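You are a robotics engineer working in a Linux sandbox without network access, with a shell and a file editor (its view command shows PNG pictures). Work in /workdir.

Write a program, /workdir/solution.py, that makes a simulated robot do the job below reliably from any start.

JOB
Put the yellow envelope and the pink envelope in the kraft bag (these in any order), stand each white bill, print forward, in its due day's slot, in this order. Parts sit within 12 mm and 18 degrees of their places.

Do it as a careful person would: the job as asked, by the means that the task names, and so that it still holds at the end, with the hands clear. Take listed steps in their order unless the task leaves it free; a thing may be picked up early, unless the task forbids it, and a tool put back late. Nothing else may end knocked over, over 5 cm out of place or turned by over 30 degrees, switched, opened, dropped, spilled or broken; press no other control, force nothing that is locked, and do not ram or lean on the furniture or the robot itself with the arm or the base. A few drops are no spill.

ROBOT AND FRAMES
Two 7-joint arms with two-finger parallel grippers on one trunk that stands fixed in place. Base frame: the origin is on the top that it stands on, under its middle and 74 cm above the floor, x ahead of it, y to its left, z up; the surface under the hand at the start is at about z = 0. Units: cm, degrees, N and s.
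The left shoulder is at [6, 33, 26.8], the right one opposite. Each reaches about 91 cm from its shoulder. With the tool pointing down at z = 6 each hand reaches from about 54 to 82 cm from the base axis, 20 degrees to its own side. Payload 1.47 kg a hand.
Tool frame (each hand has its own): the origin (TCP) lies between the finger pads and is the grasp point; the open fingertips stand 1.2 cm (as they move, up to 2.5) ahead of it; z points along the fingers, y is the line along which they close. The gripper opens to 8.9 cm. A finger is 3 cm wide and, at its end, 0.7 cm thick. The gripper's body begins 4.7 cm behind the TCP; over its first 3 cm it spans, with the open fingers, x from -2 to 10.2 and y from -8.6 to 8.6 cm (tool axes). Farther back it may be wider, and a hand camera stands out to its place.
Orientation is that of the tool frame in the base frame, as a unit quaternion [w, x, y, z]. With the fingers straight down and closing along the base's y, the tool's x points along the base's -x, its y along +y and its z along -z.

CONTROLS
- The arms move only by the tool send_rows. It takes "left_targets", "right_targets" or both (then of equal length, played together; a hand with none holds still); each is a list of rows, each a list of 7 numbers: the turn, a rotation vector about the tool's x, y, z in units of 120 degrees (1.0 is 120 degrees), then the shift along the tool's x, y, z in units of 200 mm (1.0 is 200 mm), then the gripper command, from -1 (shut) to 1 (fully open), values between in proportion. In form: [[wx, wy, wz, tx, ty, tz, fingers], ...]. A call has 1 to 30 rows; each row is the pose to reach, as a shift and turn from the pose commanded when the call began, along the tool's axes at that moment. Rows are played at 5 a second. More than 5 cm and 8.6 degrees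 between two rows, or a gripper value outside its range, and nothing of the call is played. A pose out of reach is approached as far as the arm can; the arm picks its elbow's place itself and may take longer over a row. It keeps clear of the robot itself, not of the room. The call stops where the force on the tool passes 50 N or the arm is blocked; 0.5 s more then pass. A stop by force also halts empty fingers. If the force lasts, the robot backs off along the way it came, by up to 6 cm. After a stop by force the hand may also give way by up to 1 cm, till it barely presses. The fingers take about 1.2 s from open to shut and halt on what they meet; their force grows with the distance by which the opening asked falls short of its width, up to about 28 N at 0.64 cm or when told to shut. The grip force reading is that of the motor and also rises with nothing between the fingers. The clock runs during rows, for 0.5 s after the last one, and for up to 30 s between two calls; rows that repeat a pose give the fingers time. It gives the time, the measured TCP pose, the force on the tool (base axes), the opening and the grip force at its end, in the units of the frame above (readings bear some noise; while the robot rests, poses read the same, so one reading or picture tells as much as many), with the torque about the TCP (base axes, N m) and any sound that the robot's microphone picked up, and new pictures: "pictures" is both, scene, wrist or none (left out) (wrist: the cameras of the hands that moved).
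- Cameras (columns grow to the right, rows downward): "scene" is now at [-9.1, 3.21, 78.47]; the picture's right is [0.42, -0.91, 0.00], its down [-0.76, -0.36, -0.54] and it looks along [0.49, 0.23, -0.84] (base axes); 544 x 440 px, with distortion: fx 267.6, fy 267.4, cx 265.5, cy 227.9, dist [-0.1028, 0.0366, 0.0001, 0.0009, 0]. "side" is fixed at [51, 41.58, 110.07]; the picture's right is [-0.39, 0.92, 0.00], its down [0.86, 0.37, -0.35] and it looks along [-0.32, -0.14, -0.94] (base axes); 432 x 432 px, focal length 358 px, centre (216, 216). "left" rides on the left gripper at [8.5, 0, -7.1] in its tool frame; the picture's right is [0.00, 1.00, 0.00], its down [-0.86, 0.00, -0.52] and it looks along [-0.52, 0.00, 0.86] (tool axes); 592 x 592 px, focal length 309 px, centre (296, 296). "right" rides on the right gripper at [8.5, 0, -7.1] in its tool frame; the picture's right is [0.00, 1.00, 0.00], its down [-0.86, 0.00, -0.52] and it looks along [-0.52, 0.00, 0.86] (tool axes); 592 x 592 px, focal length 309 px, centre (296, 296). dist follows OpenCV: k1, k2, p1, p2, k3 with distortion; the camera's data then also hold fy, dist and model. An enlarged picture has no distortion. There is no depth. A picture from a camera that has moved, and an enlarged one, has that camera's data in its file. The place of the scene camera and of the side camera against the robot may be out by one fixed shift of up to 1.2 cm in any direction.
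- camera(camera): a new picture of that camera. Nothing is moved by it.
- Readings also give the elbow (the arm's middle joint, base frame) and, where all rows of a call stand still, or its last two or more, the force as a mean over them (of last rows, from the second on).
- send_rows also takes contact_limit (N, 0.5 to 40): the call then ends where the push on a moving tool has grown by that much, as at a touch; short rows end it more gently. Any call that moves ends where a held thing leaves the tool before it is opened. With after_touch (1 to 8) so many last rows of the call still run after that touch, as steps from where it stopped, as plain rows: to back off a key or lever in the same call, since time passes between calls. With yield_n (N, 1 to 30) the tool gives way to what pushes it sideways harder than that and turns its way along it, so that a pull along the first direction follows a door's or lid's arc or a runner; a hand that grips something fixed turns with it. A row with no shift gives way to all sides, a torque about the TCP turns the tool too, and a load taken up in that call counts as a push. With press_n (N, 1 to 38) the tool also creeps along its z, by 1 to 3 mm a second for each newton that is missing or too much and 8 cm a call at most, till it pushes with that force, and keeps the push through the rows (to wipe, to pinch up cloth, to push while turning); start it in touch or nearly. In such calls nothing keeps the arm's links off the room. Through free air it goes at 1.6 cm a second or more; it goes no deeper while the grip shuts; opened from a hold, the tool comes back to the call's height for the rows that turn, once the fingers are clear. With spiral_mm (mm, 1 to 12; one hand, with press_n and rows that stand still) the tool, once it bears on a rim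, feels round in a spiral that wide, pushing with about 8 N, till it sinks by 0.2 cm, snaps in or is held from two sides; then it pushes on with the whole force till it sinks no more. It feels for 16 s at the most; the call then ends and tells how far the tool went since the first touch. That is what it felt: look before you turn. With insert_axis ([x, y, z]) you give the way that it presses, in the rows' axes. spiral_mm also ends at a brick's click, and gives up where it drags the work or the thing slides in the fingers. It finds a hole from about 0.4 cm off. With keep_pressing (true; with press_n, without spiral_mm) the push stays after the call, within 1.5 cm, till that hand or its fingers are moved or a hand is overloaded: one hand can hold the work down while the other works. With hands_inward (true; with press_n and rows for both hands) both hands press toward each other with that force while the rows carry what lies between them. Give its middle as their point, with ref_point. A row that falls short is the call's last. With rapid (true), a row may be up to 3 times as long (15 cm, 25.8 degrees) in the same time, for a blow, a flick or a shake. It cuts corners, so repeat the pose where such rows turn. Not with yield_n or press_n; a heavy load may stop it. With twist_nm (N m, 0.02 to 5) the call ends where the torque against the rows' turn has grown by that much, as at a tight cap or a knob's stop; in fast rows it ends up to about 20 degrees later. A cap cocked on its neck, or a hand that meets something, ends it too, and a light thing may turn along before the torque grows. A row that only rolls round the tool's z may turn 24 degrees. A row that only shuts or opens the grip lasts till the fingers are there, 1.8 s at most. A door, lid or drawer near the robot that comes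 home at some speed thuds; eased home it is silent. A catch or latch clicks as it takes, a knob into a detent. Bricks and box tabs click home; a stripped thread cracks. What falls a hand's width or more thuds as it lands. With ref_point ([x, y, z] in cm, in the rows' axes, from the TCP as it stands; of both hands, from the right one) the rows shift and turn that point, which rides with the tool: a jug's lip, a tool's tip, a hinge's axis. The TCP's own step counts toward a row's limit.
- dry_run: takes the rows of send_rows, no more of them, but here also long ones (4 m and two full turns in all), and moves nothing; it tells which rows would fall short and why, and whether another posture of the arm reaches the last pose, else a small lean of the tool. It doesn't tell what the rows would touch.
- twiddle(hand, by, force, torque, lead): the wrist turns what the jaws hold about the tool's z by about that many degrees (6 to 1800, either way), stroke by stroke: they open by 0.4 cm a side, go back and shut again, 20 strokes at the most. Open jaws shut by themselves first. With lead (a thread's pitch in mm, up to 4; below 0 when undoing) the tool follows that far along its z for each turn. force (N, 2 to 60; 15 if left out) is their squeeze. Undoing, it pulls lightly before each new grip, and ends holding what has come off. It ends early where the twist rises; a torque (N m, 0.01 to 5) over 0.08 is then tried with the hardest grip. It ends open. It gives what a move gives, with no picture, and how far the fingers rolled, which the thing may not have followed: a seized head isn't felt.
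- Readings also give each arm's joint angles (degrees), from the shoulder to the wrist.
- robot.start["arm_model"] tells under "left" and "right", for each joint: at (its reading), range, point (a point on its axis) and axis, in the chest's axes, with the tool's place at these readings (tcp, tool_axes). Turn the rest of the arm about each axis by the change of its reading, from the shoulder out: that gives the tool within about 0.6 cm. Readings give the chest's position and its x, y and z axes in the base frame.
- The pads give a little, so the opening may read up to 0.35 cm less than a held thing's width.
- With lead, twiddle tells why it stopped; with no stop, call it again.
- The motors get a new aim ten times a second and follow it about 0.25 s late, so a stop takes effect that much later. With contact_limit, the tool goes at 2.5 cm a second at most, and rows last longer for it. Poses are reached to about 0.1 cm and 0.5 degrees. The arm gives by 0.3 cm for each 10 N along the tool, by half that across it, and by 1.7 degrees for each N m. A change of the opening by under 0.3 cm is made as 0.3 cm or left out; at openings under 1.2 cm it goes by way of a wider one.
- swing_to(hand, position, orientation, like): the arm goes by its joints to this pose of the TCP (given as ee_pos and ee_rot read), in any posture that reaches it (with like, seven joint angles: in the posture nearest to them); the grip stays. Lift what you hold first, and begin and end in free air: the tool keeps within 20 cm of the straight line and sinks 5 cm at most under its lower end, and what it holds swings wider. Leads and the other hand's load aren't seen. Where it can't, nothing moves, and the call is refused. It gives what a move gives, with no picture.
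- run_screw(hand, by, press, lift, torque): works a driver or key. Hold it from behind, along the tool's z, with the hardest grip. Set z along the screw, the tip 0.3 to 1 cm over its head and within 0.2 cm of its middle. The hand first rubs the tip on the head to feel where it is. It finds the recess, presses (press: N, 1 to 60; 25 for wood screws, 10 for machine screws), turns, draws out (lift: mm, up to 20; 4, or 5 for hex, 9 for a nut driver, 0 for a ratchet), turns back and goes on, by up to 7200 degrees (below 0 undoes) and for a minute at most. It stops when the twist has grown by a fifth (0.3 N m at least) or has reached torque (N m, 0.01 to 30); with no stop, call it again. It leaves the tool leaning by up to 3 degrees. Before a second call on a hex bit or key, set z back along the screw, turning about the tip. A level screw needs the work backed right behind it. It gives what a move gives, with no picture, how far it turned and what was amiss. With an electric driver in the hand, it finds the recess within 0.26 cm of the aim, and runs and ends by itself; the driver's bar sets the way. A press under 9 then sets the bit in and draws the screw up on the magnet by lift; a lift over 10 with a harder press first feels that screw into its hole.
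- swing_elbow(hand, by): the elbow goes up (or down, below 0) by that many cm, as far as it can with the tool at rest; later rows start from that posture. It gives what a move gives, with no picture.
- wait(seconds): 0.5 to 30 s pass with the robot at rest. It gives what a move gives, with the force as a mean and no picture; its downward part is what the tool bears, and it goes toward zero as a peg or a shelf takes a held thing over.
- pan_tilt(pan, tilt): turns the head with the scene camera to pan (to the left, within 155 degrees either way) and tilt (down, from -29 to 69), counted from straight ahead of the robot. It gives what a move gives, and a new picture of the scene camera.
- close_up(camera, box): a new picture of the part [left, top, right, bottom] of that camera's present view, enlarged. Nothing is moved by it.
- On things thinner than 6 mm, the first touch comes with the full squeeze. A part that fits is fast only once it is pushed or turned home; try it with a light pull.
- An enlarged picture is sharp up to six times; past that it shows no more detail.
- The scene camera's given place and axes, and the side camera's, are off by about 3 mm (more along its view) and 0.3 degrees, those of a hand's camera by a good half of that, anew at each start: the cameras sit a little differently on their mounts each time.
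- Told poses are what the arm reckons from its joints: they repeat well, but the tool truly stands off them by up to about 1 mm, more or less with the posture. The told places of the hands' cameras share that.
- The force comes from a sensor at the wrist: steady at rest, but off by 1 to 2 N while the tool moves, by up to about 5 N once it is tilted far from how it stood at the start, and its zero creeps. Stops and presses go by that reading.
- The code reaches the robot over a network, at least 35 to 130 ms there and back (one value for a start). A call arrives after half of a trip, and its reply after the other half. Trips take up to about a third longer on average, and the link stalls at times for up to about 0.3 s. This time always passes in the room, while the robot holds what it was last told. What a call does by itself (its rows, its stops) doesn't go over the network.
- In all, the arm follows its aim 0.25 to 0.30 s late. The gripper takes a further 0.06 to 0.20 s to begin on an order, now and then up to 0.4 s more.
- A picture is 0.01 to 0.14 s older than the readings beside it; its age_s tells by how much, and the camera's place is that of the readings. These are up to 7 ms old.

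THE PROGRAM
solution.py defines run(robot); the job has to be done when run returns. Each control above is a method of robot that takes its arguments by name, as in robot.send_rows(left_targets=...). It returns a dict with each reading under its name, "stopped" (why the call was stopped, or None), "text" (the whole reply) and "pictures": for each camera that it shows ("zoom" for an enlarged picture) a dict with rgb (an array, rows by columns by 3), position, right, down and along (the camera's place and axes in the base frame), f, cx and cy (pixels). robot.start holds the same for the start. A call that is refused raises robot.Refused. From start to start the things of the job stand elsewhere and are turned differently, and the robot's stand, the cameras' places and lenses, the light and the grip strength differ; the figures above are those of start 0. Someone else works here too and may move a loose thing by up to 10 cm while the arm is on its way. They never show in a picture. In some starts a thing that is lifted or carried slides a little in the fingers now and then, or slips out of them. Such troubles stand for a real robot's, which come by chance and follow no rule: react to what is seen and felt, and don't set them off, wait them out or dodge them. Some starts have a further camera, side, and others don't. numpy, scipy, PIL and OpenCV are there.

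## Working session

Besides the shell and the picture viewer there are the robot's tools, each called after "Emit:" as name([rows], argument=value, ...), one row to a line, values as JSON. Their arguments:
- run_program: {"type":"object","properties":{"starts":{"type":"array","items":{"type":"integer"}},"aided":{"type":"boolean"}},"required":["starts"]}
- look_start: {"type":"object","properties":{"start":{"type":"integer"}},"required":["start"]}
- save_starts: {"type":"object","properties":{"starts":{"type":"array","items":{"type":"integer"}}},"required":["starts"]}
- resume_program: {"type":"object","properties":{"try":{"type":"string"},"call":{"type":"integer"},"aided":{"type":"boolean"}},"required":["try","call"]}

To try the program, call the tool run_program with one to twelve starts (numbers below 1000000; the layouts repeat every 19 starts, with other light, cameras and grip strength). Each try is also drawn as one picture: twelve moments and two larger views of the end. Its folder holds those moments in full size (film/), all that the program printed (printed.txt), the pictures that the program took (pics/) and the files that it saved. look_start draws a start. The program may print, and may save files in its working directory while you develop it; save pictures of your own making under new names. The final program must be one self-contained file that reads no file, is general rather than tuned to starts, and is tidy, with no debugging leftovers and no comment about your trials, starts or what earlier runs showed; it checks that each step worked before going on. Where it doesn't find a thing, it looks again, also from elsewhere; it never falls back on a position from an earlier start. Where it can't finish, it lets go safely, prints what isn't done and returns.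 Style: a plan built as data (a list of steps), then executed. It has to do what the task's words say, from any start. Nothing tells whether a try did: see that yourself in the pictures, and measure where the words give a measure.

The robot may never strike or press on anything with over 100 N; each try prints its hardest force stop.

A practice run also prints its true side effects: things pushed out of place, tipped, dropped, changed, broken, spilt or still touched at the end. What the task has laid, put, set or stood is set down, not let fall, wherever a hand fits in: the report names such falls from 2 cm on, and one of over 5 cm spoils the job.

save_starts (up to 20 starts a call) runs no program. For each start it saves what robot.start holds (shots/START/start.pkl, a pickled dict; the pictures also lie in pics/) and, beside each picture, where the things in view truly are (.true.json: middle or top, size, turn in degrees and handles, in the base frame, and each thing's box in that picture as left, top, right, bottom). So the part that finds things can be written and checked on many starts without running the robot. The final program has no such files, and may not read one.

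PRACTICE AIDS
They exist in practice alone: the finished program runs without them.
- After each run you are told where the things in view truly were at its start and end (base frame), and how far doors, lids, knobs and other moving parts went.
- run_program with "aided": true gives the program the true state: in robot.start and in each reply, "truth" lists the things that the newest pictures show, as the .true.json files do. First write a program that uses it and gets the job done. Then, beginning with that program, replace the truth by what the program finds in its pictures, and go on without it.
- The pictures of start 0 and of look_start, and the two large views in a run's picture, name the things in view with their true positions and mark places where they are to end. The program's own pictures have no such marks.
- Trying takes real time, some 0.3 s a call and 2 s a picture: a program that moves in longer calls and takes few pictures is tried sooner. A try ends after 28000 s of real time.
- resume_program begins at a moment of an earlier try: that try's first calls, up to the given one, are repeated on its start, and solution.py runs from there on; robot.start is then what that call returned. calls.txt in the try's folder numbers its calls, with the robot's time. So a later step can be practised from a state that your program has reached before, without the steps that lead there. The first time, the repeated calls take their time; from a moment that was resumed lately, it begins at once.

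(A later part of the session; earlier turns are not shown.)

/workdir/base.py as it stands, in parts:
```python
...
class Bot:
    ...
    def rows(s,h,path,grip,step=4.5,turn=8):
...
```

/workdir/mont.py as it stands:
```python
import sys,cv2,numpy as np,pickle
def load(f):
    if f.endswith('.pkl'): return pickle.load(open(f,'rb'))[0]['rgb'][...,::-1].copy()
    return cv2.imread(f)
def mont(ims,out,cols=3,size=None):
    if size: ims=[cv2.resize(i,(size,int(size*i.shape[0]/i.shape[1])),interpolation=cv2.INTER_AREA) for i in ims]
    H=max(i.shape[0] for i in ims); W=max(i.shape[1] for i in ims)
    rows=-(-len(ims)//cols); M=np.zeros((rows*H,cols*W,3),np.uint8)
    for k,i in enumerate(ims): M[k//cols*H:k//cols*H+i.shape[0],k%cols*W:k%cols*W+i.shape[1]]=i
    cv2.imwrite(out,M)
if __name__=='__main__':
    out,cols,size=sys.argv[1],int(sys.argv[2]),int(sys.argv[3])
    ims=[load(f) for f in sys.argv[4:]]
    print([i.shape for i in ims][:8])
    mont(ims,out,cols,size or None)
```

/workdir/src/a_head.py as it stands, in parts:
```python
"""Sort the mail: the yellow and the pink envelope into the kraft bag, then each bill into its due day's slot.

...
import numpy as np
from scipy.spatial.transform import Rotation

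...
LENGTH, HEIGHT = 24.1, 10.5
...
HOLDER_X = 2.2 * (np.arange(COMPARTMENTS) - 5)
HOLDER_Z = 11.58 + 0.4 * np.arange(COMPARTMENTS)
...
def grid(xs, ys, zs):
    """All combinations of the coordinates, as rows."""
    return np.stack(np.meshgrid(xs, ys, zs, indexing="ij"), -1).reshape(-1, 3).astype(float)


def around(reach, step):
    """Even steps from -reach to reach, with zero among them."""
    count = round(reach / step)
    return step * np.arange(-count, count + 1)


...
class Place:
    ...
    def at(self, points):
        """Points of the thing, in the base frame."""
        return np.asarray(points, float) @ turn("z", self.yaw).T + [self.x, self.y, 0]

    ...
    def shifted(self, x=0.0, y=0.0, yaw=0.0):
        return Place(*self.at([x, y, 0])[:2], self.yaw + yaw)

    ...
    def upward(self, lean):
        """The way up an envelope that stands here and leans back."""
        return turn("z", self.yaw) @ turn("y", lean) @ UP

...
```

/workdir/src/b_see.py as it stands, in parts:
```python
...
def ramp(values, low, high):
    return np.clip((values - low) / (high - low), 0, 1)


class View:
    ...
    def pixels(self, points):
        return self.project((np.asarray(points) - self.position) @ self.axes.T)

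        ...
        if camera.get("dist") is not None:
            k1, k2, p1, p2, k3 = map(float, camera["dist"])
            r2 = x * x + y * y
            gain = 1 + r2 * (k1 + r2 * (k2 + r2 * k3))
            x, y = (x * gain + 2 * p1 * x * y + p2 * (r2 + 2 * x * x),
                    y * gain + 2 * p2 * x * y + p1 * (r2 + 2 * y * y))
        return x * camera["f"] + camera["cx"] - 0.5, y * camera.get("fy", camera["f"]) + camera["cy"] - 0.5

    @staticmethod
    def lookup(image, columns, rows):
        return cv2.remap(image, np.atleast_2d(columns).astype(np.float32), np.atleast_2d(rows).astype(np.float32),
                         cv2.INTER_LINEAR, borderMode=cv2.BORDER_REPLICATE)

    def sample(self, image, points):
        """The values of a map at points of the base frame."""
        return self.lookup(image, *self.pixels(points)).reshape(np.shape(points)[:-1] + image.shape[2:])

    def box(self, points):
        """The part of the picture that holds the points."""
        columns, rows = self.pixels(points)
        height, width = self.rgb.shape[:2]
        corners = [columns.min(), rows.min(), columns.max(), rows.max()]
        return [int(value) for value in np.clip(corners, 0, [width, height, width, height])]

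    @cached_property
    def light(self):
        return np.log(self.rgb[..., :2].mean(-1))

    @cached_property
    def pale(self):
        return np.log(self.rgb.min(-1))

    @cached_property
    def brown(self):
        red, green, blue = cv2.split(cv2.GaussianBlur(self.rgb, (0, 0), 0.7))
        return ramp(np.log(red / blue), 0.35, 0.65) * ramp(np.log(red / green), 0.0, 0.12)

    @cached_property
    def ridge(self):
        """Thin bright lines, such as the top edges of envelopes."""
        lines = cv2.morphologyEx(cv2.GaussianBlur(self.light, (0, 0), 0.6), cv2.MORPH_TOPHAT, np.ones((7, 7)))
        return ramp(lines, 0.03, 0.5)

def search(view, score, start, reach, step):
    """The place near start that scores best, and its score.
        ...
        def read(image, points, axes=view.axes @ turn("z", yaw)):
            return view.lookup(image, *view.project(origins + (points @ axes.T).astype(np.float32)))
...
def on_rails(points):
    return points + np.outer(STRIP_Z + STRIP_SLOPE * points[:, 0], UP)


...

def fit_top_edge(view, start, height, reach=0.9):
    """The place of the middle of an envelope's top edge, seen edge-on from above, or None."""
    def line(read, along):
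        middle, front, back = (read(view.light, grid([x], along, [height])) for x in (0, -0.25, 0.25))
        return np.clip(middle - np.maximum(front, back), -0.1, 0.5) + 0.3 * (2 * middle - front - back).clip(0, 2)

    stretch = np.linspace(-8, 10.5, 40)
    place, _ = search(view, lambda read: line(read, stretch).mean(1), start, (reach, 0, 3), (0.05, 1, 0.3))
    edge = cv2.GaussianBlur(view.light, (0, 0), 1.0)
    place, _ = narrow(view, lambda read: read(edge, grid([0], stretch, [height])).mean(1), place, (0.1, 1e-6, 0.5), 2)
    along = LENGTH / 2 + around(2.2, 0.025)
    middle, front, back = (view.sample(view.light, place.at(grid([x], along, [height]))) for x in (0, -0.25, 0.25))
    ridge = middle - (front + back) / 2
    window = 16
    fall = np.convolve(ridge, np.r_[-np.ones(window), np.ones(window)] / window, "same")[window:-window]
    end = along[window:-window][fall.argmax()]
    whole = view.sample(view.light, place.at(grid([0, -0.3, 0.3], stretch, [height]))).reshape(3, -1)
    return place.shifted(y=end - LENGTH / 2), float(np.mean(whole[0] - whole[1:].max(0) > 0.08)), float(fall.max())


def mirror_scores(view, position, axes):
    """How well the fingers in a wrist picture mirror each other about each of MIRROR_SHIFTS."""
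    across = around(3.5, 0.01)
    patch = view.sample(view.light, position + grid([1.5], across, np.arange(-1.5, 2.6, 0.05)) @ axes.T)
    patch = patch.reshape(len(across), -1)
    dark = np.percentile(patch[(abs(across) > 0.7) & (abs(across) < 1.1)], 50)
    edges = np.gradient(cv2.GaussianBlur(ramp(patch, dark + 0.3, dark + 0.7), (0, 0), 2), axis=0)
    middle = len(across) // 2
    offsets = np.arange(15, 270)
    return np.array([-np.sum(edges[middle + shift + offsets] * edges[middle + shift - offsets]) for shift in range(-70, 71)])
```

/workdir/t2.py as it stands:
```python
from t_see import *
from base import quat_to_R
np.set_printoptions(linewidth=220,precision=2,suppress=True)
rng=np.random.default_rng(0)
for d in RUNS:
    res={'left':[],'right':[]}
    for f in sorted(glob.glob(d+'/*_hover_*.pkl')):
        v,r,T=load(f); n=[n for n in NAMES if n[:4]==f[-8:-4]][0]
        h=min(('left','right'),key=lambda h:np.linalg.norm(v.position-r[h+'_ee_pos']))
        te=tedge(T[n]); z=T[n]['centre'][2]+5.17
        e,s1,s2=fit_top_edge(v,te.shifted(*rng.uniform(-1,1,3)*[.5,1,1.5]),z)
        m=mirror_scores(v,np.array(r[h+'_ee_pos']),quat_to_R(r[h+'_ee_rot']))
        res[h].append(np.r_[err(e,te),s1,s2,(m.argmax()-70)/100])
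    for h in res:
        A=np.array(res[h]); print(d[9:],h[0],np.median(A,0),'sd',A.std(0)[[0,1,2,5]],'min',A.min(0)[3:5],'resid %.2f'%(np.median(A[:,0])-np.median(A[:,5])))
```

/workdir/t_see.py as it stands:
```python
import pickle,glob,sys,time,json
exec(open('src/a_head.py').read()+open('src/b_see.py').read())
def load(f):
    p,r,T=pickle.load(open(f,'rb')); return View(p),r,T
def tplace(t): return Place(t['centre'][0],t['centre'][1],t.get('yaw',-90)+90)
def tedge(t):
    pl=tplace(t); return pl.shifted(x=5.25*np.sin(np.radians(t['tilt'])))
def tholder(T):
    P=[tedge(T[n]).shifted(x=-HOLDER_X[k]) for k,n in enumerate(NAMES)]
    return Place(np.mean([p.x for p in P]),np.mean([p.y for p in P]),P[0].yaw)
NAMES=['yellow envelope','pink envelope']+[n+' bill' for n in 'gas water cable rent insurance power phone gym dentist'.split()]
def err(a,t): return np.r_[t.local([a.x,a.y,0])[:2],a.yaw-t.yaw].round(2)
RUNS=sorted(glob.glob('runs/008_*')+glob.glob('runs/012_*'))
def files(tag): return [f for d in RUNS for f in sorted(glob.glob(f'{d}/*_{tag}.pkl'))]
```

```bash
cd /workdir && python3 - <<'EOF'
s=open('src/b_see.py').read()
a=s.index("    @staticmethod\n    def lookup"); e=s.index("    def box(")
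s=s[:a]+'''    @staticmethod
    def lookup(image, columns, rows):
        block = (columns.size // 1024 + 1, 1024)
        maps = [np.resize(values.astype(np.float32), block) for values in (columns, rows)]
        found = cv2.remap(image, *maps, cv2.INTER_LINEAR, borderMode=cv2.BORDER_REPLICATE)
        return found.reshape(-1, *image.shape[2:])[:columns.size].reshape(columns.shape + image.shape[2:])

    def sample(self, image, points):
        """The values of a map at points of the base frame."""
        return self.lookup(image, *self.pixels(points))

'''+s[e:]
open('src/b_see.py','w').write(s)
EOF
python3 t2.py
```

```text
start0 l [0.2  0.32 0.32 1.   0.69 0.18] sd [0.04 0.04 0.1  0.02] min [0.95 0.21] resid 0.02
start0 r [-0.07 -0.31  0.11  1.    1.2  -0.04] sd [0.01 0.02 0.07 0.02] min [1.   1.12] resid -0.04
start16 l [ 0.22  0.27 -0.11  1.    0.52  0.17] sd [0.02 0.31 0.1  0.02] min [1.   0.27] resid 0.05
start16 r [-0.17 -0.6   0.05  1.    1.26 -0.12] sd [0.06 0.02 0.02 0.01] min [1.   1.24] resid -0.05
start5 l [ 0.26 -0.02 -0.1   1.    0.64  0.21] sd [0.04 0.03 0.12 0.02] min [1.   0.33] resid 0.05
start5 r [-0.36 -0.4   0.09  0.97  1.39 -0.35] sd [0.01 0.   0.03 0.01] min [0.95 1.39] resid -0.01
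start6 l [ 0.24 -0.05 -0.2   1.    0.81  0.21] sd [0.03 0.21 0.13 0.02] min [1.   0.33] resid 0.03
start6 r [-0.17 -0.38  0.17  0.99  1.38 -0.17] sd [0.03 0.04 0.04 0.  ] min [0.97 1.36] resid 0.00
start20 l [-0.24 -0.35 -0.28  1.    0.71 -0.21] sd [0.03 0.58 0.1  0.02] min [0.88 0.19] resid -0.03
start20 r [ 0.15 -0.38  0.04  0.97  1.31  0.04] sd [0.   0.01 0.02 0.01] min [0.97 1.27] resid 0.11
start21 l [-0.07  0.   -0.12  1.    0.76 -0.12] sd [0.03 0.03 0.14 0.02] min [1.   0.47] resid 0.05
start21 r [ 0.22 -0.83  0.31  1.    1.29  0.13] sd [0.03 0.06 0.12 0.01] min [1.   1.26] resid 0.09
start22 l [-0.13  0.08  0.03  1.    0.71 -0.1 ] sd [0.04 0.26 0.2  0.01] min [1.   0.21] resid -0.03
start22 r [ 0.01 -0.82 -0.08  1.    1.16  0.11] sd [0.04 0.02 0.08 0.02] min [1.   1.07] resid -0.10
start23 l [ 0.14 -0.06 -0.1   1.    0.66  0.09] sd [0.05 0.04 0.12 0.02] min [1.  0.2] resid 0.05
start23 r [-0.38 -0.25 -0.05  1.    1.34 -0.33] sd [0.02 0.04 0.04 0.01] min [1.   1.24] resid -0.05
start26 l [ 0.01 -0.01  0.16  1.    0.91 -0.08] sd [0.03 0.03 0.11 0.01] min [1.   0.26] resid 0.09
start26 r [ 0.21 -0.73  0.04  1.    1.27  0.18] sd [0.   0.   0.07 0.01] min [1.   1.24] resid 0.02
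start27 l [0.03 0.1  0.22 1.   0.89 0.01] sd [0.02 0.03 0.19 0.02] min [1.   0.37] resid 0.02
start27 r [ 0.03 -0.21 -0.06  0.99  1.42  0.09] sd [0.01 0.04 0.01 0.  ] min [0.97 1.41] resid -0.06
start28 l [ 0.08  0.02 -0.24  1.    0.74  0.06] sd [0.03 0.05 0.14 0.02] min [1.   0.34] resid 0.02
start28 r [ 0.26 -0.48  0.08  0.99  1.36  0.27] sd [0.03 0.05 0.   0.01] min [0.97 1.25] resid -0.02
start29 l [ 0.01  0.01 -0.27  1.    0.58  0.01] sd [0.03 0.19 0.15 0.02] min [1.   0.18] resid 0.00
start29 r [ 0.06 -0.52 -0.24  1.    1.33  0.02] sd [0.02 0.01 0.14 0.01] min [1.   1.24] resid 0.04
start31 l [-0.08 -0.25  0.07  1.    0.8  -0.04] sd [0.05 0.07 0.1  0.01] min [1.   0.19] resid -0.04
start31 r [-0.25  0.01  0.17  0.97  1.19 -0.15] sd [0.07 0.01 0.03 0.02] min [0.95 1.16] resid -0.10
start32 l [0.02 0.14 0.03 1.   0.88 0.03] sd [0.03 0.03 0.15 0.02] min [1.  0.3] resid -0.01
start32 r [-0.15 -0.47  0.22  1.    1.34 -0.1 ] sd [0.04 0.05 0.01 0.01] min [1.   1.28] resid -0.05
start33 l [-0.05  0.3   0.14  1.    0.78 -0.11] sd [0.04 0.03 0.09 0.01] min [1.   0.31] resid 0.06
start33 r [-0.21 -0.42 -0.05  1.    1.31 -0.23] sd [0.   0.01 0.07 0.  ] min [1.   1.27] resid 0.03
start34 l [-0.2   0.3   0.1   1.    0.53 -0.23] sd [0.03 0.05 0.1  0.02] min [0.88 0.19] resid 0.03
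start34 r [ 0.   -0.43 -0.46  0.97  1.3   0.01] sd [0.01 0.08 0.12 0.02] min [0.97 1.27] resid -0.01
```

```bash
cd /workdir && cat > t3.py <<'EOF'
from t_see import *
from mont import mont
rng=np.random.default_rng(0)
ims=[]
for d in RUNS:
    L=[]
    for f in sorted(glob.glob(d+'/*_hover_*.pkl')):
        v,r,T=load(f); n=[n for n in NAMES if n[:4]==f[-8:-4]][0]
        h=min(('left','right'),key=lambda h:np.linalg.norm(v.position-r[h+'_ee_pos']))
        if h=='right': continue
        te=tedge(T[n]); z=T[n]['centre'][2]+5.17
        e,s1,s2=fit_top_edge(v,te,z); L.append((err(e,te)[1],f,v,e,z,s2))
    m=np.median([l[0] for l in L])
    for y,f,v,e,z,s2 in L:
        if abs(y-m)>0.12 or s2<0.2:
            print(f,round(y-m,2),round(s2,2))
            P=e.at(grid(around(2.5,0.025),12.05-around(3,0.025),[z])); im=v.sample(v.rgb,P.reshape(201,241,3).transpose(1,0,2))[...,::-1]-8
            im=np.clip(im*1.3,0,255).astype('u1').copy(); cv2.line(im,(70,120),(85,120),(0,0,255)); ims.append(im)
mont(ims,'my/m1.png',8)
EOF
python3 t3.py
```

```text
runs/008_start16/018_hover_pink.pkl -1.05 0.27
runs/008_start6/048_hover_gym .pkl 0.73 1.48
runs/012_start20/009_hover_yell.pkl -0.65 0.29
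runs/012_start20/019_hover_pink.pkl 1.83 0.32
runs/012_start20/055_hover_gas .pkl -0.1 0.19
runs/012_start22/019_hover_pink.pkl -0.9 0.21
runs/012_start29/009_hover_yell.pkl -0.62 0.18
runs/012_start29/019_hover_pink.pkl 0.03 0.18
runs/012_start31/009_hover_yell.pkl -0.15 0.23
runs/012_start31/019_hover_pink.pkl -0.03 0.19
```

View /workdir/my/m1.png

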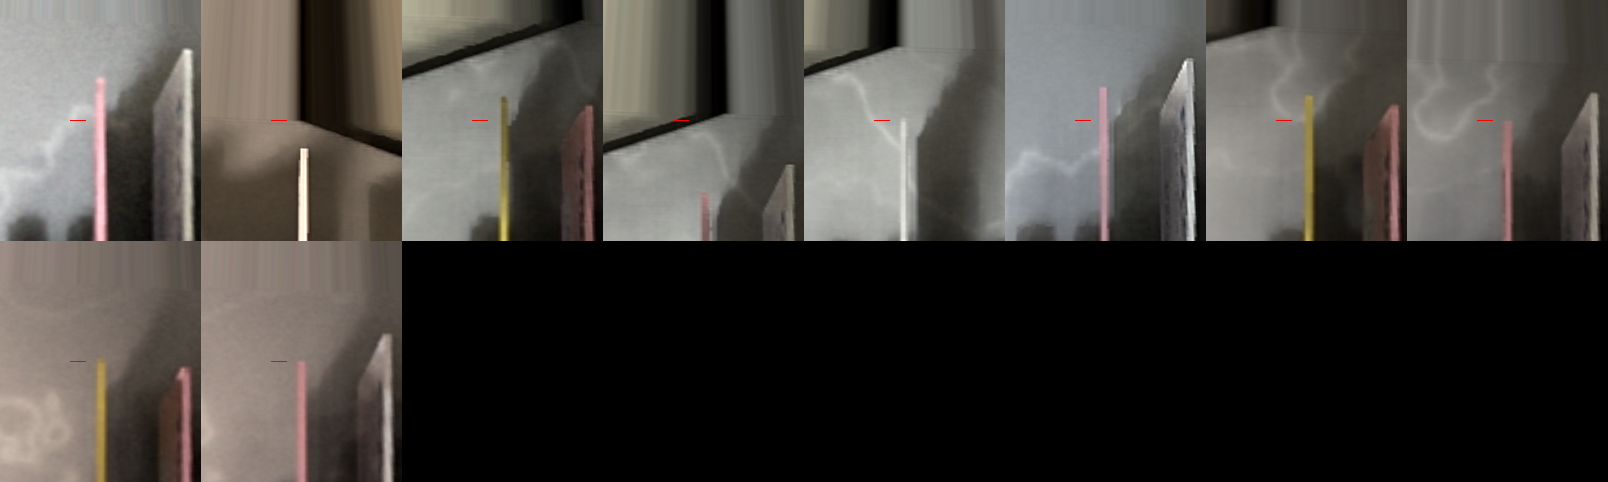

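```bash
cd /workdir && python3 - <<'EOF'
s=open('src/b_see.py').read()
a=s.index("    along = LENGTH / 2 + around(2.2, 0.025)"); e=s.index("def mirror_scores")
s=s[:a]+'''    along = np.arange(-8, LENGTH / 2 + 1.6, 0.025)
    middle, front, back = (cv2.blur(np.log(view.sample(view.rgb, place.at(grid([x], along, [height])))), (1, 5))
                           for x in (0, -0.25, 0.25))
    apart = np.minimum(*(np.linalg.norm(middle - side, axis=1) for side in (front, back)))
    shown = ramp(apart, 0.06, 0.2)
    near = along > LENGTH / 2 - 1.6
    end = along[near][np.cumsum(shown[near] - 0.5).argmax()]
    close = np.flatnonzero(abs(along - end) < 0.2)
    end = along[close[np.gradient(apart)[close].argmin()]]
    return place.shifted(y=end - LENGTH / 2), float(shown[along < 10].mean()), float(shown[(along > end - 1) & (along < end)].mean() - shown[(along > end) & (along < end + 0.8)].mean())


'''+s[e:]
open('src/b_see.py','w').write(s)
EOF
sed -i 's/rng.uniform(-1,1,3)\*\[.5,1,1.5\]/rng.uniform(-1,1,3)*[.5,.5,1.5]/' t2.py; python3 t2.py | grep ' l '
cat > t3.py <<'EOF'
from t_see import *
from mont import mont
DAYS=dict(zip(NAMES[2:],[20,9,28,1,23,15,5,16,11]))
def face(v,place,z,res=0.025):
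    us=np.arange(3.6,-8.3,-res); ds=np.arange(-0.6,2.9,res)
    P=place.at(grid([-0.1],us,[z]))[None]-ds[:,None,None]*place.upward(10)
    return v.sample(v.rgb,P)
if __name__=='__main__':
  ims=[]
  for d in RUNS[::2]:
    v,r,T=load(glob.glob(d+'/*_readzz.pkl')[0]); H=tholder(T)
    for k in (2,4,10):
        p=face(v,H.shifted(x=HOLDER_X[k]),HOLDER_Z[k]); ink=np.log(p[...,0]/p[...,1:].mean(-1)); ink-=np.median(ink)
        ims.append(np.clip(ink*400,0,255).astype('u1')[...,None].repeat(3,2))
  mont(ims,'my/m1.png',3)
EOF
python3 t3.py
```

```text
start0 l [0.19 0.31 0.31 1.   0.87 0.18] sd [0.04 0.37 0.09 0.02] min [0.96 0.  ] resid 0.01
start16 l [ 0.22  0.28 -0.11  1.    0.94  0.17] sd [0.02 0.24 0.09 0.02] min [1.  0.7] resid 0.05
start5 l [ 0.27  0.   -0.1   1.    0.85  0.21] sd [0.04 0.74 0.13 0.02] min [ 1.   -0.07] resid 0.06
start6 l [ 0.24 -0.02 -0.2   1.    0.93  0.21] sd [0.03 0.59 0.13 0.02] min [1. 0.] resid 0.03
start20 l [-0.24 -0.34 -0.29  1.     nan -0.21] sd [0.03 0.49 0.08 0.02] min [ 1. nan] resid -0.03
start21 l [-0.07 -0.01 -0.12  1.    0.94 -0.12] sd [0.04 0.12 0.15 0.02] min [1.   0.67] resid 0.05
start22 l [-0.13  0.06  0.    1.    0.87 -0.1 ] sd [0.04 0.02 0.2  0.01] min [1.   0.62] resid -0.03
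start23 l [ 0.14 -0.05 -0.1   1.    0.77  0.09] sd [0.05 0.37 0.11 0.02] min [1.   0.44] resid 0.05
start26 l [ 0.01  0.    0.16  1.    0.93 -0.08] sd [0.03 0.34 0.11 0.01] min [ 1.   -0.19] resid 0.09
start27 l [0.04 0.1  0.25 1.   0.85 0.01] sd [0.02 0.49 0.21 0.02] min [1. 0.] resid 0.03
start28 l [ 0.08  0.05 -0.29  1.    0.91  0.06] sd [0.03 0.23 0.14 0.02] min [1.   0.63] resid 0.02
start29 l [ 0.01  0.01 -0.27  1.    0.94  0.01] sd [0.04 0.32 0.15 0.02] min [1.  0.5] resid 0.00
start31 l [-0.08 -0.26  0.08  1.    0.93 -0.04] sd [0.05 0.13 0.11 0.01] min [1.   0.76] resid -0.04
start32 l [0.02 0.15 0.03 1.   0.87 0.03] sd [0.03 0.54 0.14 0.02] min [ 1. -0.] resid -0.01
start33 l [-0.05  0.27  0.12  1.     nan -0.11] sd [0.04 0.43 0.09 0.01] min [ 1. nan] resid 0.06
start34 l [-0.2   0.3   0.06  1.    0.94 -0.23] sd [0.03 0.53 0.09 0.02] min [ 1.   -0.01] resid 0.03<string>:294: RuntimeWarning: Mean of empty slice.
numpy/_core/_methods.py:144: RuntimeWarning: invalid value encountered in divide
  ret = ret.dtype.type(ret / rcount)
```

View /workdir/my/m1.png

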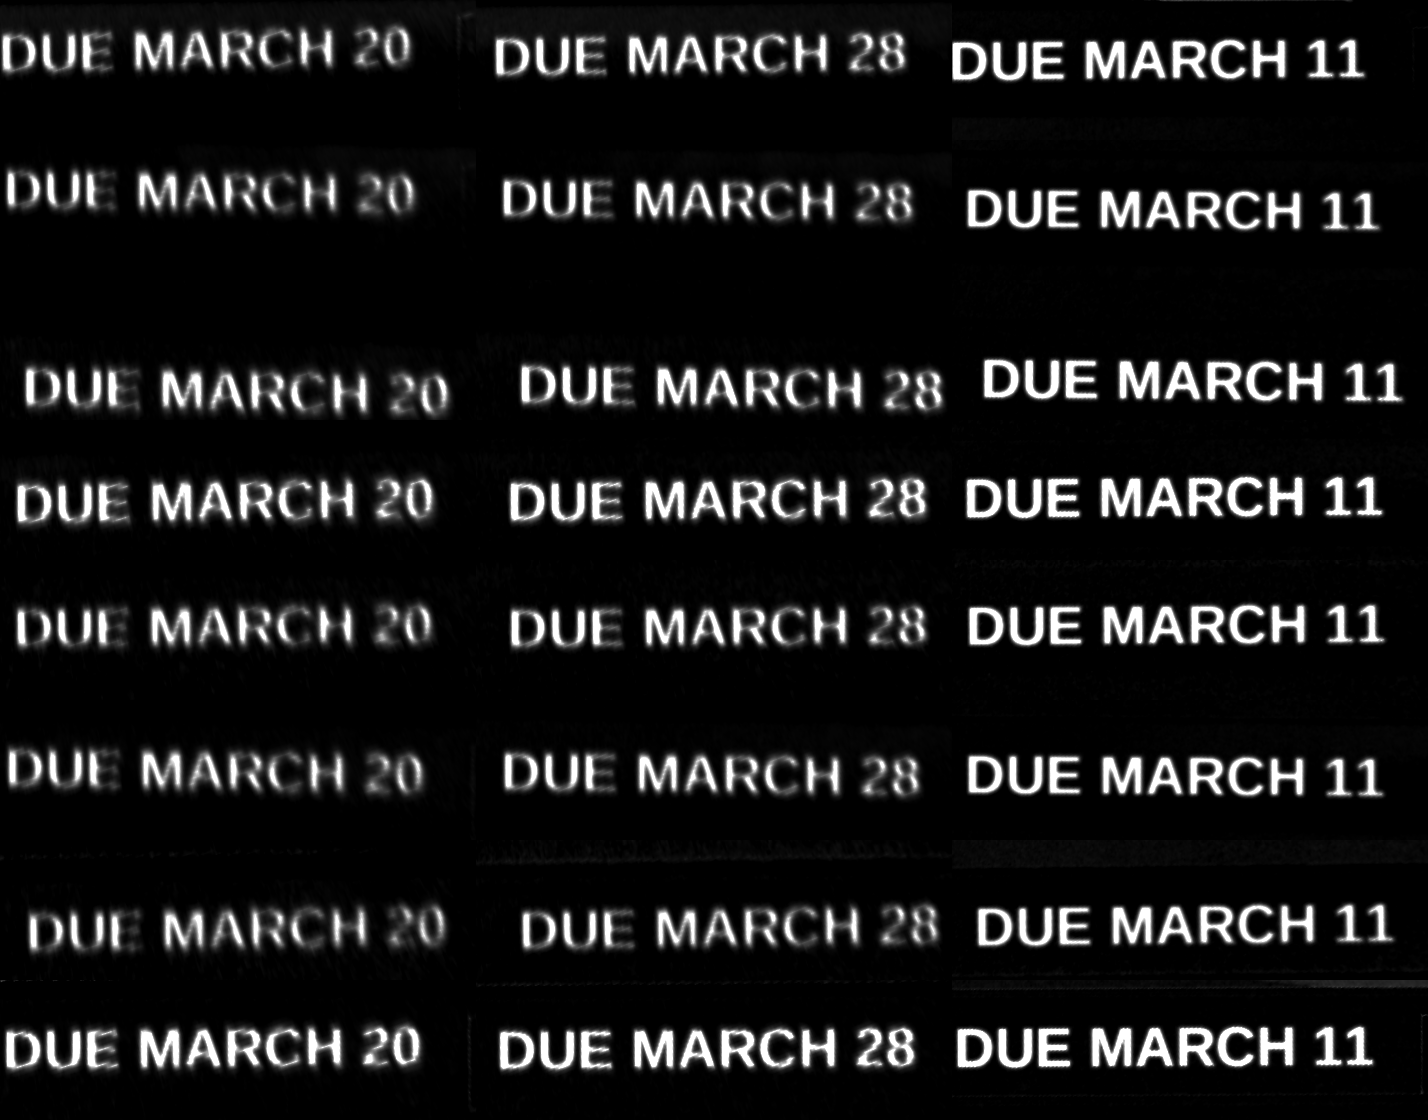

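```bash
cd /workdir && cat > t4.py <<'EOF'
from t_see import *
from mont import mont
ims=[]
for d in RUNS:
    L=[]
    for f in sorted(glob.glob(d+'/*_hover_*.pkl')):
        v,r,T=load(f); n=[n for n in NAMES if n[:4]==f[-8:-4]][0]
        h=min(('left','right'),key=lambda h:np.linalg.norm(v.position-r[h+'_ee_pos']))
        if h=='right': continue
        te=tedge(T[n]); z=T[n]['centre'][2]+5.17
        e,s1,s2=fit_top_edge(v,te,z)[:3]; L.append((err(e,te)[1],f,v,e,z,s2))
    m=np.median([l[0] for l in L])
    for y,f,v,e,z,s2 in L:
        if abs(y-m)>0.12:
            P=e.at(grid(around(1.5,0.025),12.05-around(3,0.025),[z])); im=v.sample(v.rgb,P.reshape(121,241,3).transpose(1,0,2))[...,::-1]-8
            im=np.clip(im*1.3,0,255).astype('u1').copy(); cv2.line(im,(30,120),(45,120),(0,0,255)); ims.append(im)
print(len(ims))
if ims: mont(ims[:28],'my/m1.png',14)
EOF
python3 t4.py 2>/dev/null
```

```text
47
```

View /workdir/my/m1.png

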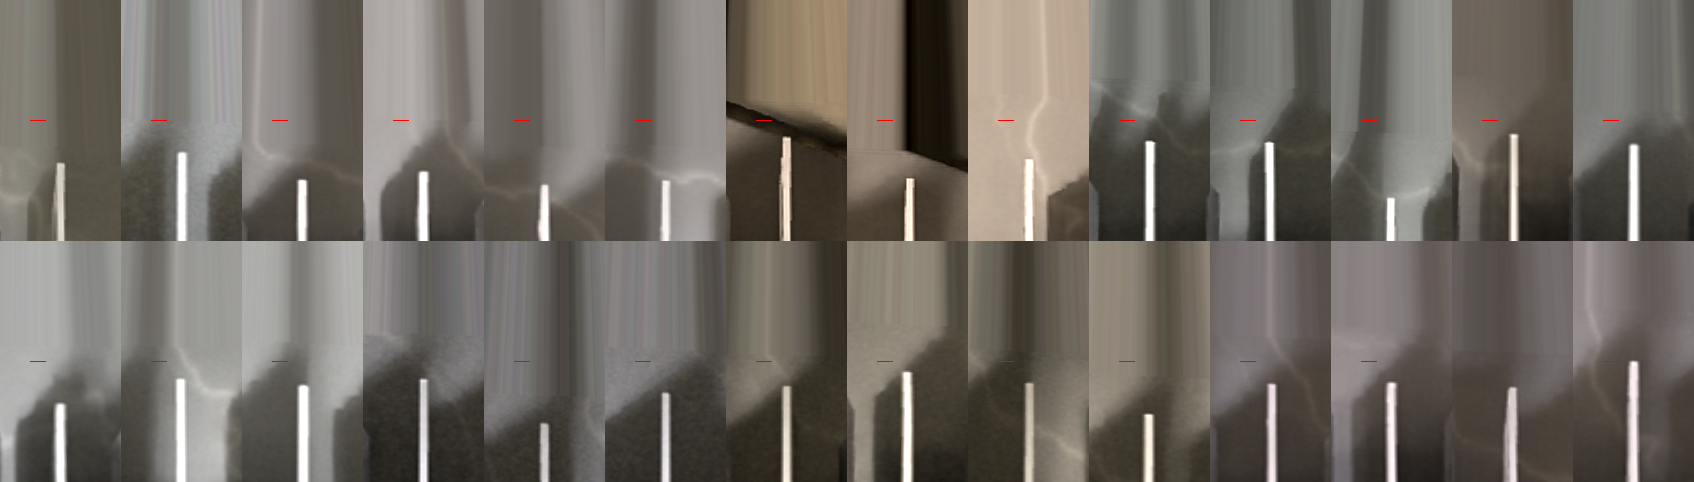

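```bash
cd /workdir && python3 - <<'EOF'
s=open('src/b_see.py').read()
a=s.index("def fit_top_edge"); e=s.index("def mirror_scores")
s=s[:a]+'''def fit_top_edge(view, start, height, colour, reach=0.9):
    """The place of the middle of an envelope's top edge, seen edge-on from above, or None."""
    paper = view.paper(colour)
    stretch = np.linspace(-8, 10.5, 40)

    def standing_out(read):
        middle, front, back = (read(paper, grid([x], stretch, [height])) for x in (0, -0.25, 0.25))
        return (np.clip(middle - np.maximum(front, back), -0.1, 0.4) + 0.2 * (2 * middle - front - back)).mean(1)

    place, _ = search(view, standing_out, start, (reach, 0, 3), (0.05, 1, 0.3))
    soft = cv2.GaussianBlur(paper, (0, 0), 1.0)
    place, _ = search(view, lambda read: read(soft, grid([0], stretch, [height])).mean(1),
                      place, (0.1, 0, 0.4), (0.02, 1, 0.1))

    along = np.arange(-8, LENGTH / 2 + 1.6, 0.025)
    middle, front, back = (gaussian_filter1d(view.sample(paper, place.at(grid([x], along, [height]))), 2)
                           for x in (0, -0.25, 0.25))
    ridge = middle - np.maximum(front, back)
    shown = ramp(ridge, 0.03, 0.13)
    near = along > LENGTH / 2 - 1.6
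    end = along[near][np.cumsum(shown[near] - 0.5).argmax()]
    close = np.flatnonzero((along > end - 0.4) & (along < end + 0.1))
    end = along[close[np.gradient(ridge)[close].argmin()]]
    return place.shifted(y=end - LENGTH / 2), float(shown[along < 10].mean()), float(shown[(along > end - 1) & (along < end)].mean() - shown[(along > end) & (along < end + 0.8)].mean())


'''+s[e:]
s=s.replace('''    @cached_property
    def ridge(self):''','''    @cached_property
    def tint(self):
        """Near 0.4 on pink paper, -0.7 on yellow paper and 0 on white, grey and brown."""
        return np.log(cv2.GaussianBlur(self.rgb, (0, 0), 0.7)) @ np.float32([1, -2, 1])

    def paper(self, colour):
        """A map that is high on paper of this colour."""
        return {"white": self.light, "pink": self.tint, "yellow": -self.tint / 2}[colour]

    @cached_property
    def ridge(self):''')
open('src/b_see.py','w').write(s)
s=open('src/a_head.py').read()
s=s.replace("from scipy.spatial","from scipy.ndimage import gaussian_filter1d\nfrom scipy.spatial")
open('src/a_head.py','w').write(s)
EOF
echo "def col(n): return 'white' if 'bill' in n else n.split()[0]" >> t_see.py
sed -i 's/\[.5,.5,1.5\]),z)/[.5,.5,1.5]),z,col(n))/' t2.py; sed -i 's/fit_top_edge(v,te,z)/fit_top_edge(v,te,z,col(n))/' t4.py; python3 t2.py; python3 t4.py
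cat > t5.py <<'EOF'
from t3 import *
from mont import mont
acc={}
for d in RUNS:
  for tag,ks in (('readzz',range(4,11)),):
    v,r,T=load(glob.glob(d+f'/*_{tag}.pkl')[0])
    for k in ks:
        n=NAMES[k]; p=face(v,tedge(T[n]).shifted(y=-.5),HOLDER_Z[k],0.0125); ink=np.log(p[...,0]/p[...,1:].mean(-1)); ink-=np.median(ink)
        ink/=np.percentile(ink,97); m=ink>0.5; cols=np.flatnonzero(m.sum(0)>3); g=np.flatnonzero(np.diff(cols)>28)
        a,b=cols[g[-1]+1],cols[-1]; rows=np.flatnonzero(m[:,a:b].sum(1)>3); S=str(DAYS[n])
        acc.setdefault(S,[]).append((ink[rows[0]:rows[-1]+1,a:b+1]))
for d in RUNS:
    v,r,T=load(glob.glob(d+f'/*_read2zz.pkl')[0]); k=2;n=NAMES[k]
    p=face(v,tedge(T[n]).shifted(y=-.5),HOLDER_Z[k],0.0125); ink=np.log(p[...,0]/p[...,1:].mean(-1)); ink-=np.median(ink)
    ink/=np.percentile(ink,97); m=ink>0.5; cols=np.flatnonzero(m.sum(0)>3); g=np.flatnonzero(np.diff(cols)>28)
    a,b=cols[g[-1]+1],cols[-1]; rows=np.flatnonzero(m[:,a:b].sum(1)>3); acc.setdefault('20',[]).append((ink[rows[0]:rows[-1]+1,a:b+1]))
ims=[]
for S,L in acc.items():
    h,w=np.median([x.shape for x in L],0).astype(int); print(S,h*.0125,w*.0125); A=np.median([cv2.resize(x,(w*2,h*2)) for x in L],0)
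    ims.append(np.clip(A*220,0,255).astype('u1')[...,None].repeat(3,2))
v,r,T=load('runs/012_start33/011_org_yell.pkl'); o=tplace(T['kraft bag']).shifted(-7,32.5)
P=o.at(on_rails(grid(np.arange(-3.5,-11,-0.04),np.arange(15.6,12.4,-0.02),[0]))); ims.append((v.sample(v.rgb,P.reshape(188,-1,3))[...,::-1]-8).astype('u1'))
mont(ims,'my/m2.png',5)
EOF
python3 t5.py
```

```text
start0 l [0.2  0.31 0.32 1.   0.96 0.18] sd [0.05 0.65 0.11 0.02] min [0.17 0.46] resid 0.02
start0 r [-0.06 -0.67  0.18  0.97  0.94 -0.04] sd [0.25 0.02 0.17 0.02] min [0.93 0.93] resid -0.02
start16 l [ 0.25  0.25 -0.11  1.    0.93  0.17] sd [0.07 0.77 0.13 0.02] min [0.27 0.39] resid 0.08
start16 r [ 0.04 -0.91 -0.04  0.97  0.96 -0.12] sd [0.   0.03 0.11 0.01] min [0.97 0.94] resid 0.17
start5 l [ 0.27 -0.04 -0.06  1.    0.95  0.21] sd [0.08 0.56 0.17 0.02] min [0.27 0.  ] resid 0.06
start5 r [-0.14 -0.6   0.22  0.96  0.93 -0.35] sd [0.04 0.19 0.13 0.01] min [0.96 0.88] resid 0.21
start6 l [ 0.24 -0.06 -0.13  1.    0.95  0.21] sd [0.05 0.67 0.31 0.02] min [0.41 0.  ] resid 0.03
start6 r [-0.17 -1.    0.04  0.97  0.83 -0.17] sd [0.26 0.27 0.17 0.  ] min [0.97 0.77] resid 0.00
start20 l [-0.25 -0.36 -0.22  1.    0.95 -0.21] sd [0.1  0.32 0.15 0.02] min [0.15 0.09] resid -0.04
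start20 r [ 0.12 -0.85 -0.21  0.85  0.89  0.04] sd [0.21 0.44 0.   0.01] min [0.76 0.86] resid 0.09
start21 l [-0.07 -0.03 -0.17  1.    0.94 -0.12] sd [0.07 0.8  0.11 0.02] min [0.34 0.  ] resid 0.05
start21 r [ 0.42 -1.03  0.38  0.99  0.95  0.13] sd [0.02 0.12 0.09 0.01] min [0.98 0.93] resid 0.29
start22 l [-0.12  0.06  0.06  1.    0.94 -0.1 ] sd [0.09 0.49 0.28 0.01] min [0.51 0.16] resid -0.02
start22 r [ 0.26 -1.35  0.14  0.87  0.9   0.11] sd [0.03 0.09 0.13 0.02] min [0.77 0.83] resid 0.15
start23 l [ 0.15 -0.06 -0.1   1.    0.94  0.09] sd [0.08 0.63 0.1  0.02] min [0.52 0.  ] resid 0.06
start23 r [-0.11 -0.82 -0.09  0.98  0.78 -0.33] sd [0.   0.22 0.08 0.01] min [0.96 0.68] resid 0.21
start26 l [ 0.02 -0.01  0.19  1.    0.94 -0.08] sd [0.09 0.59 0.1  0.01] min [0.58 0.  ] resid 0.10
start26 r [ 0.41 -1.14  0.1   0.69  0.84  0.18] sd [0.04 0.05 0.14 0.01] min [0.37 0.69] resid 0.22
start27 l [0.03 0.09 0.28 1.   0.95 0.01] sd [0.09 0.49 0.29 0.02] min [0.51 0.  ] resid 0.02
start27 r [ 0.09 -0.86  0.24  0.96  0.72  0.09] sd [0.26 0.27 0.09 0.  ] min [0.95 0.57] resid 0.00
start28 l [ 0.1  -0.03 -0.19  1.    0.92  0.06] sd [0.06 0.76 0.12 0.02] min [0.27 0.11] resid 0.04
start28 r [ 0.46 -0.88  0.38  1.    0.97  0.27] sd [0.   0.1  0.03 0.01] min [1.   0.95] resid 0.19
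start29 l [ 0.04 -0.01 -0.24  1.    0.94  0.01] sd [0.06 0.58 0.23 0.02] min [0.36 0.  ] resid 0.03
start29 r [ 0.29 -0.88 -0.06  1.    0.72  0.02] sd [0.   0.12 0.06 0.01] min [1.   0.53] resid 0.27
start31 l [-0.06 -0.26  0.09  1.    0.93 -0.04] sd [0.09 0.06 0.43 0.01] min [0.64 0.75] resid -0.02
start31 r [ 0.   -0.42  0.06  0.95  0.95 -0.15] sd [0.06 0.14 0.03 0.02] min [0.91 0.94] resid 0.16
start32 l [0.03 0.12 0.02 1.   0.93 0.03] sd [0.07 0.78 0.15 0.02] min [0.17 0.  ] resid 0.00
start32 r [-0.13 -1.01  0.05  1.    0.91 -0.1 ] sd [0.2  0.47 0.05 0.01] min [1.   0.86] resid -0.04
start33 l [-0.05  0.27  0.05  1.    0.95 -0.11] sd [0.09 0.81 0.16 0.01] min [0.56 0.  ] resid 0.06
start33 r [-0.2  -0.59  0.01  1.    0.98 -0.23] sd [0.23 0.14 0.1  0.  ] min [0.99 0.97] resid 0.03
start34 l [-0.19  0.32  0.1   1.    0.94 -0.23] sd [0.07 0.63 0.24 0.02] min [ 0.54 -0.03] resid 0.04
start34 r [-0.03 -0.6  -0.55  0.78  0.9   0.01] sd [0.17 0.21 0.13 0.02] min [0.59 0.87] resid -0.04
30Traceback (most recent call last):
  File "/workdir/t5.py", line 10, in <module>
    a,b=cols[g[-1]+1],cols[-1]; rows=np.flatnonzero(m[:,a:b].sum(1)>3); S=str(DAYS[n])
             ~^^^^
IndexError: index -1 is out of bounds for axis 0 with size 0
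```

View /workdir/my/m2.png

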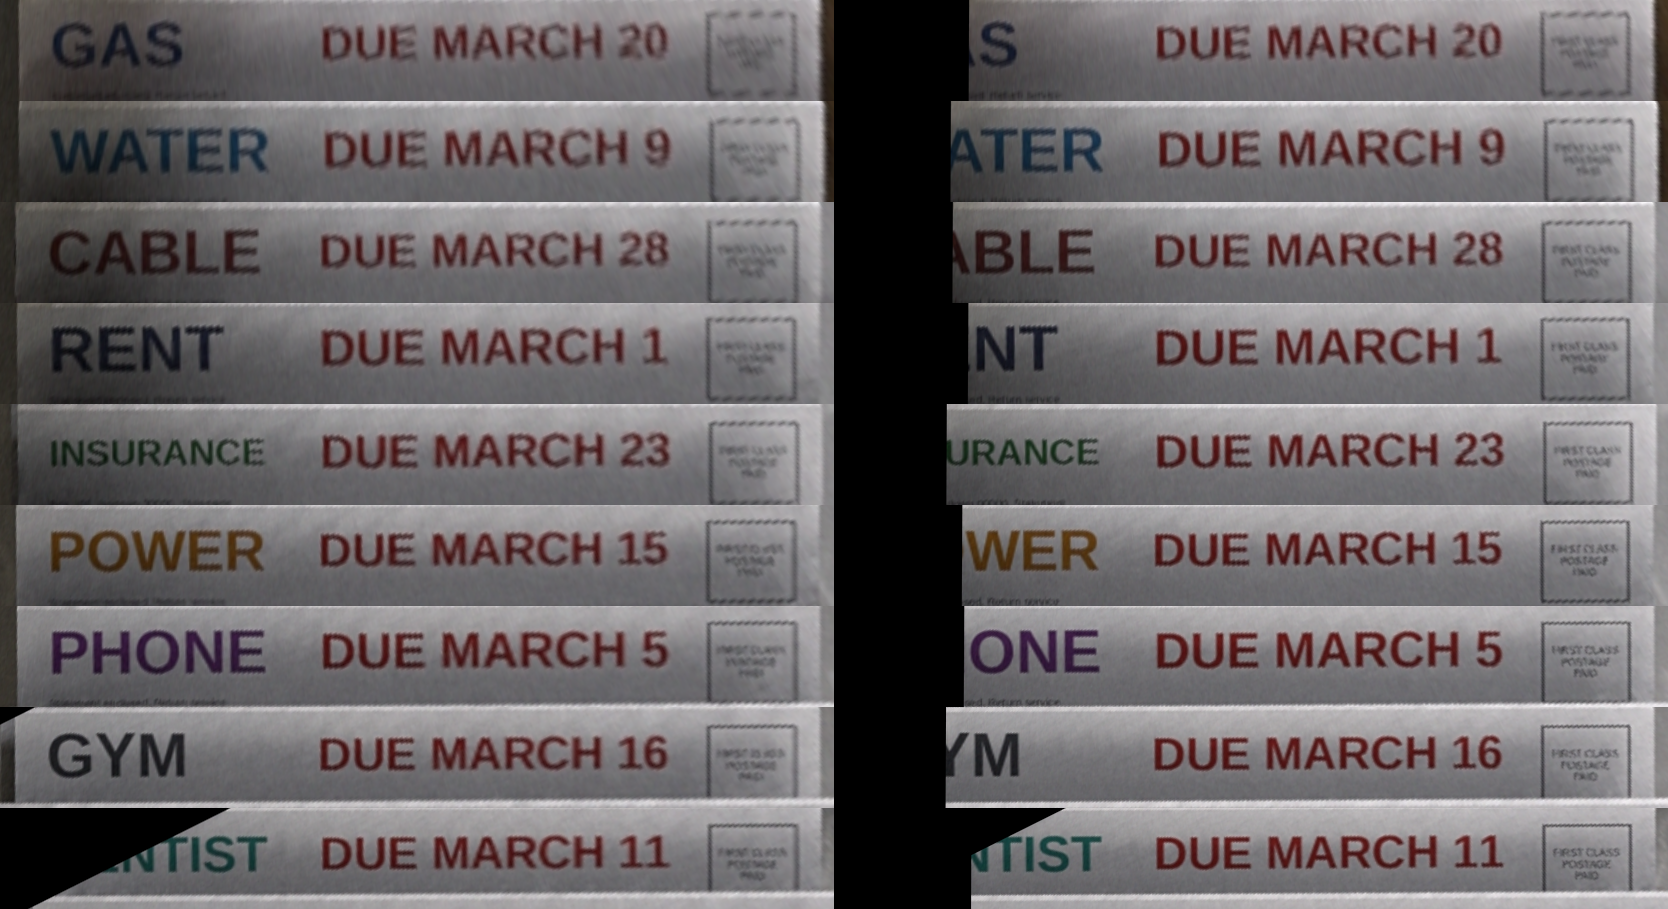

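```bash
cd /workdir && cat > t4b.py <<'EOF'
from t_see import *
from mont import mont
ims=[]
for f in ['runs/012_start20/009_hover_yell.pkl','runs/012_start20/019_hover_pink.pkl','runs/008_start0/018_hover_pink.pkl','runs/012_start32/009_hover_yell.pkl']:
    v,r,T=load(f)
    sl=np.s_[0:140,270:325]
    ims.append(cv2.resize((v.rgb[sl]-8)[...,::-1].astype('u1'),None,fx=4,fy=4,interpolation=0))
    ims.append(cv2.resize(np.clip(128+v.tint[sl]*200,0,255).astype('u1')[...,None].repeat(3,2),None,fx=4,fy=4,interpolation=0))
mont(ims,'my/m1.png',8)
EOF
python3 t4b.py
```

```text
(no output)
```

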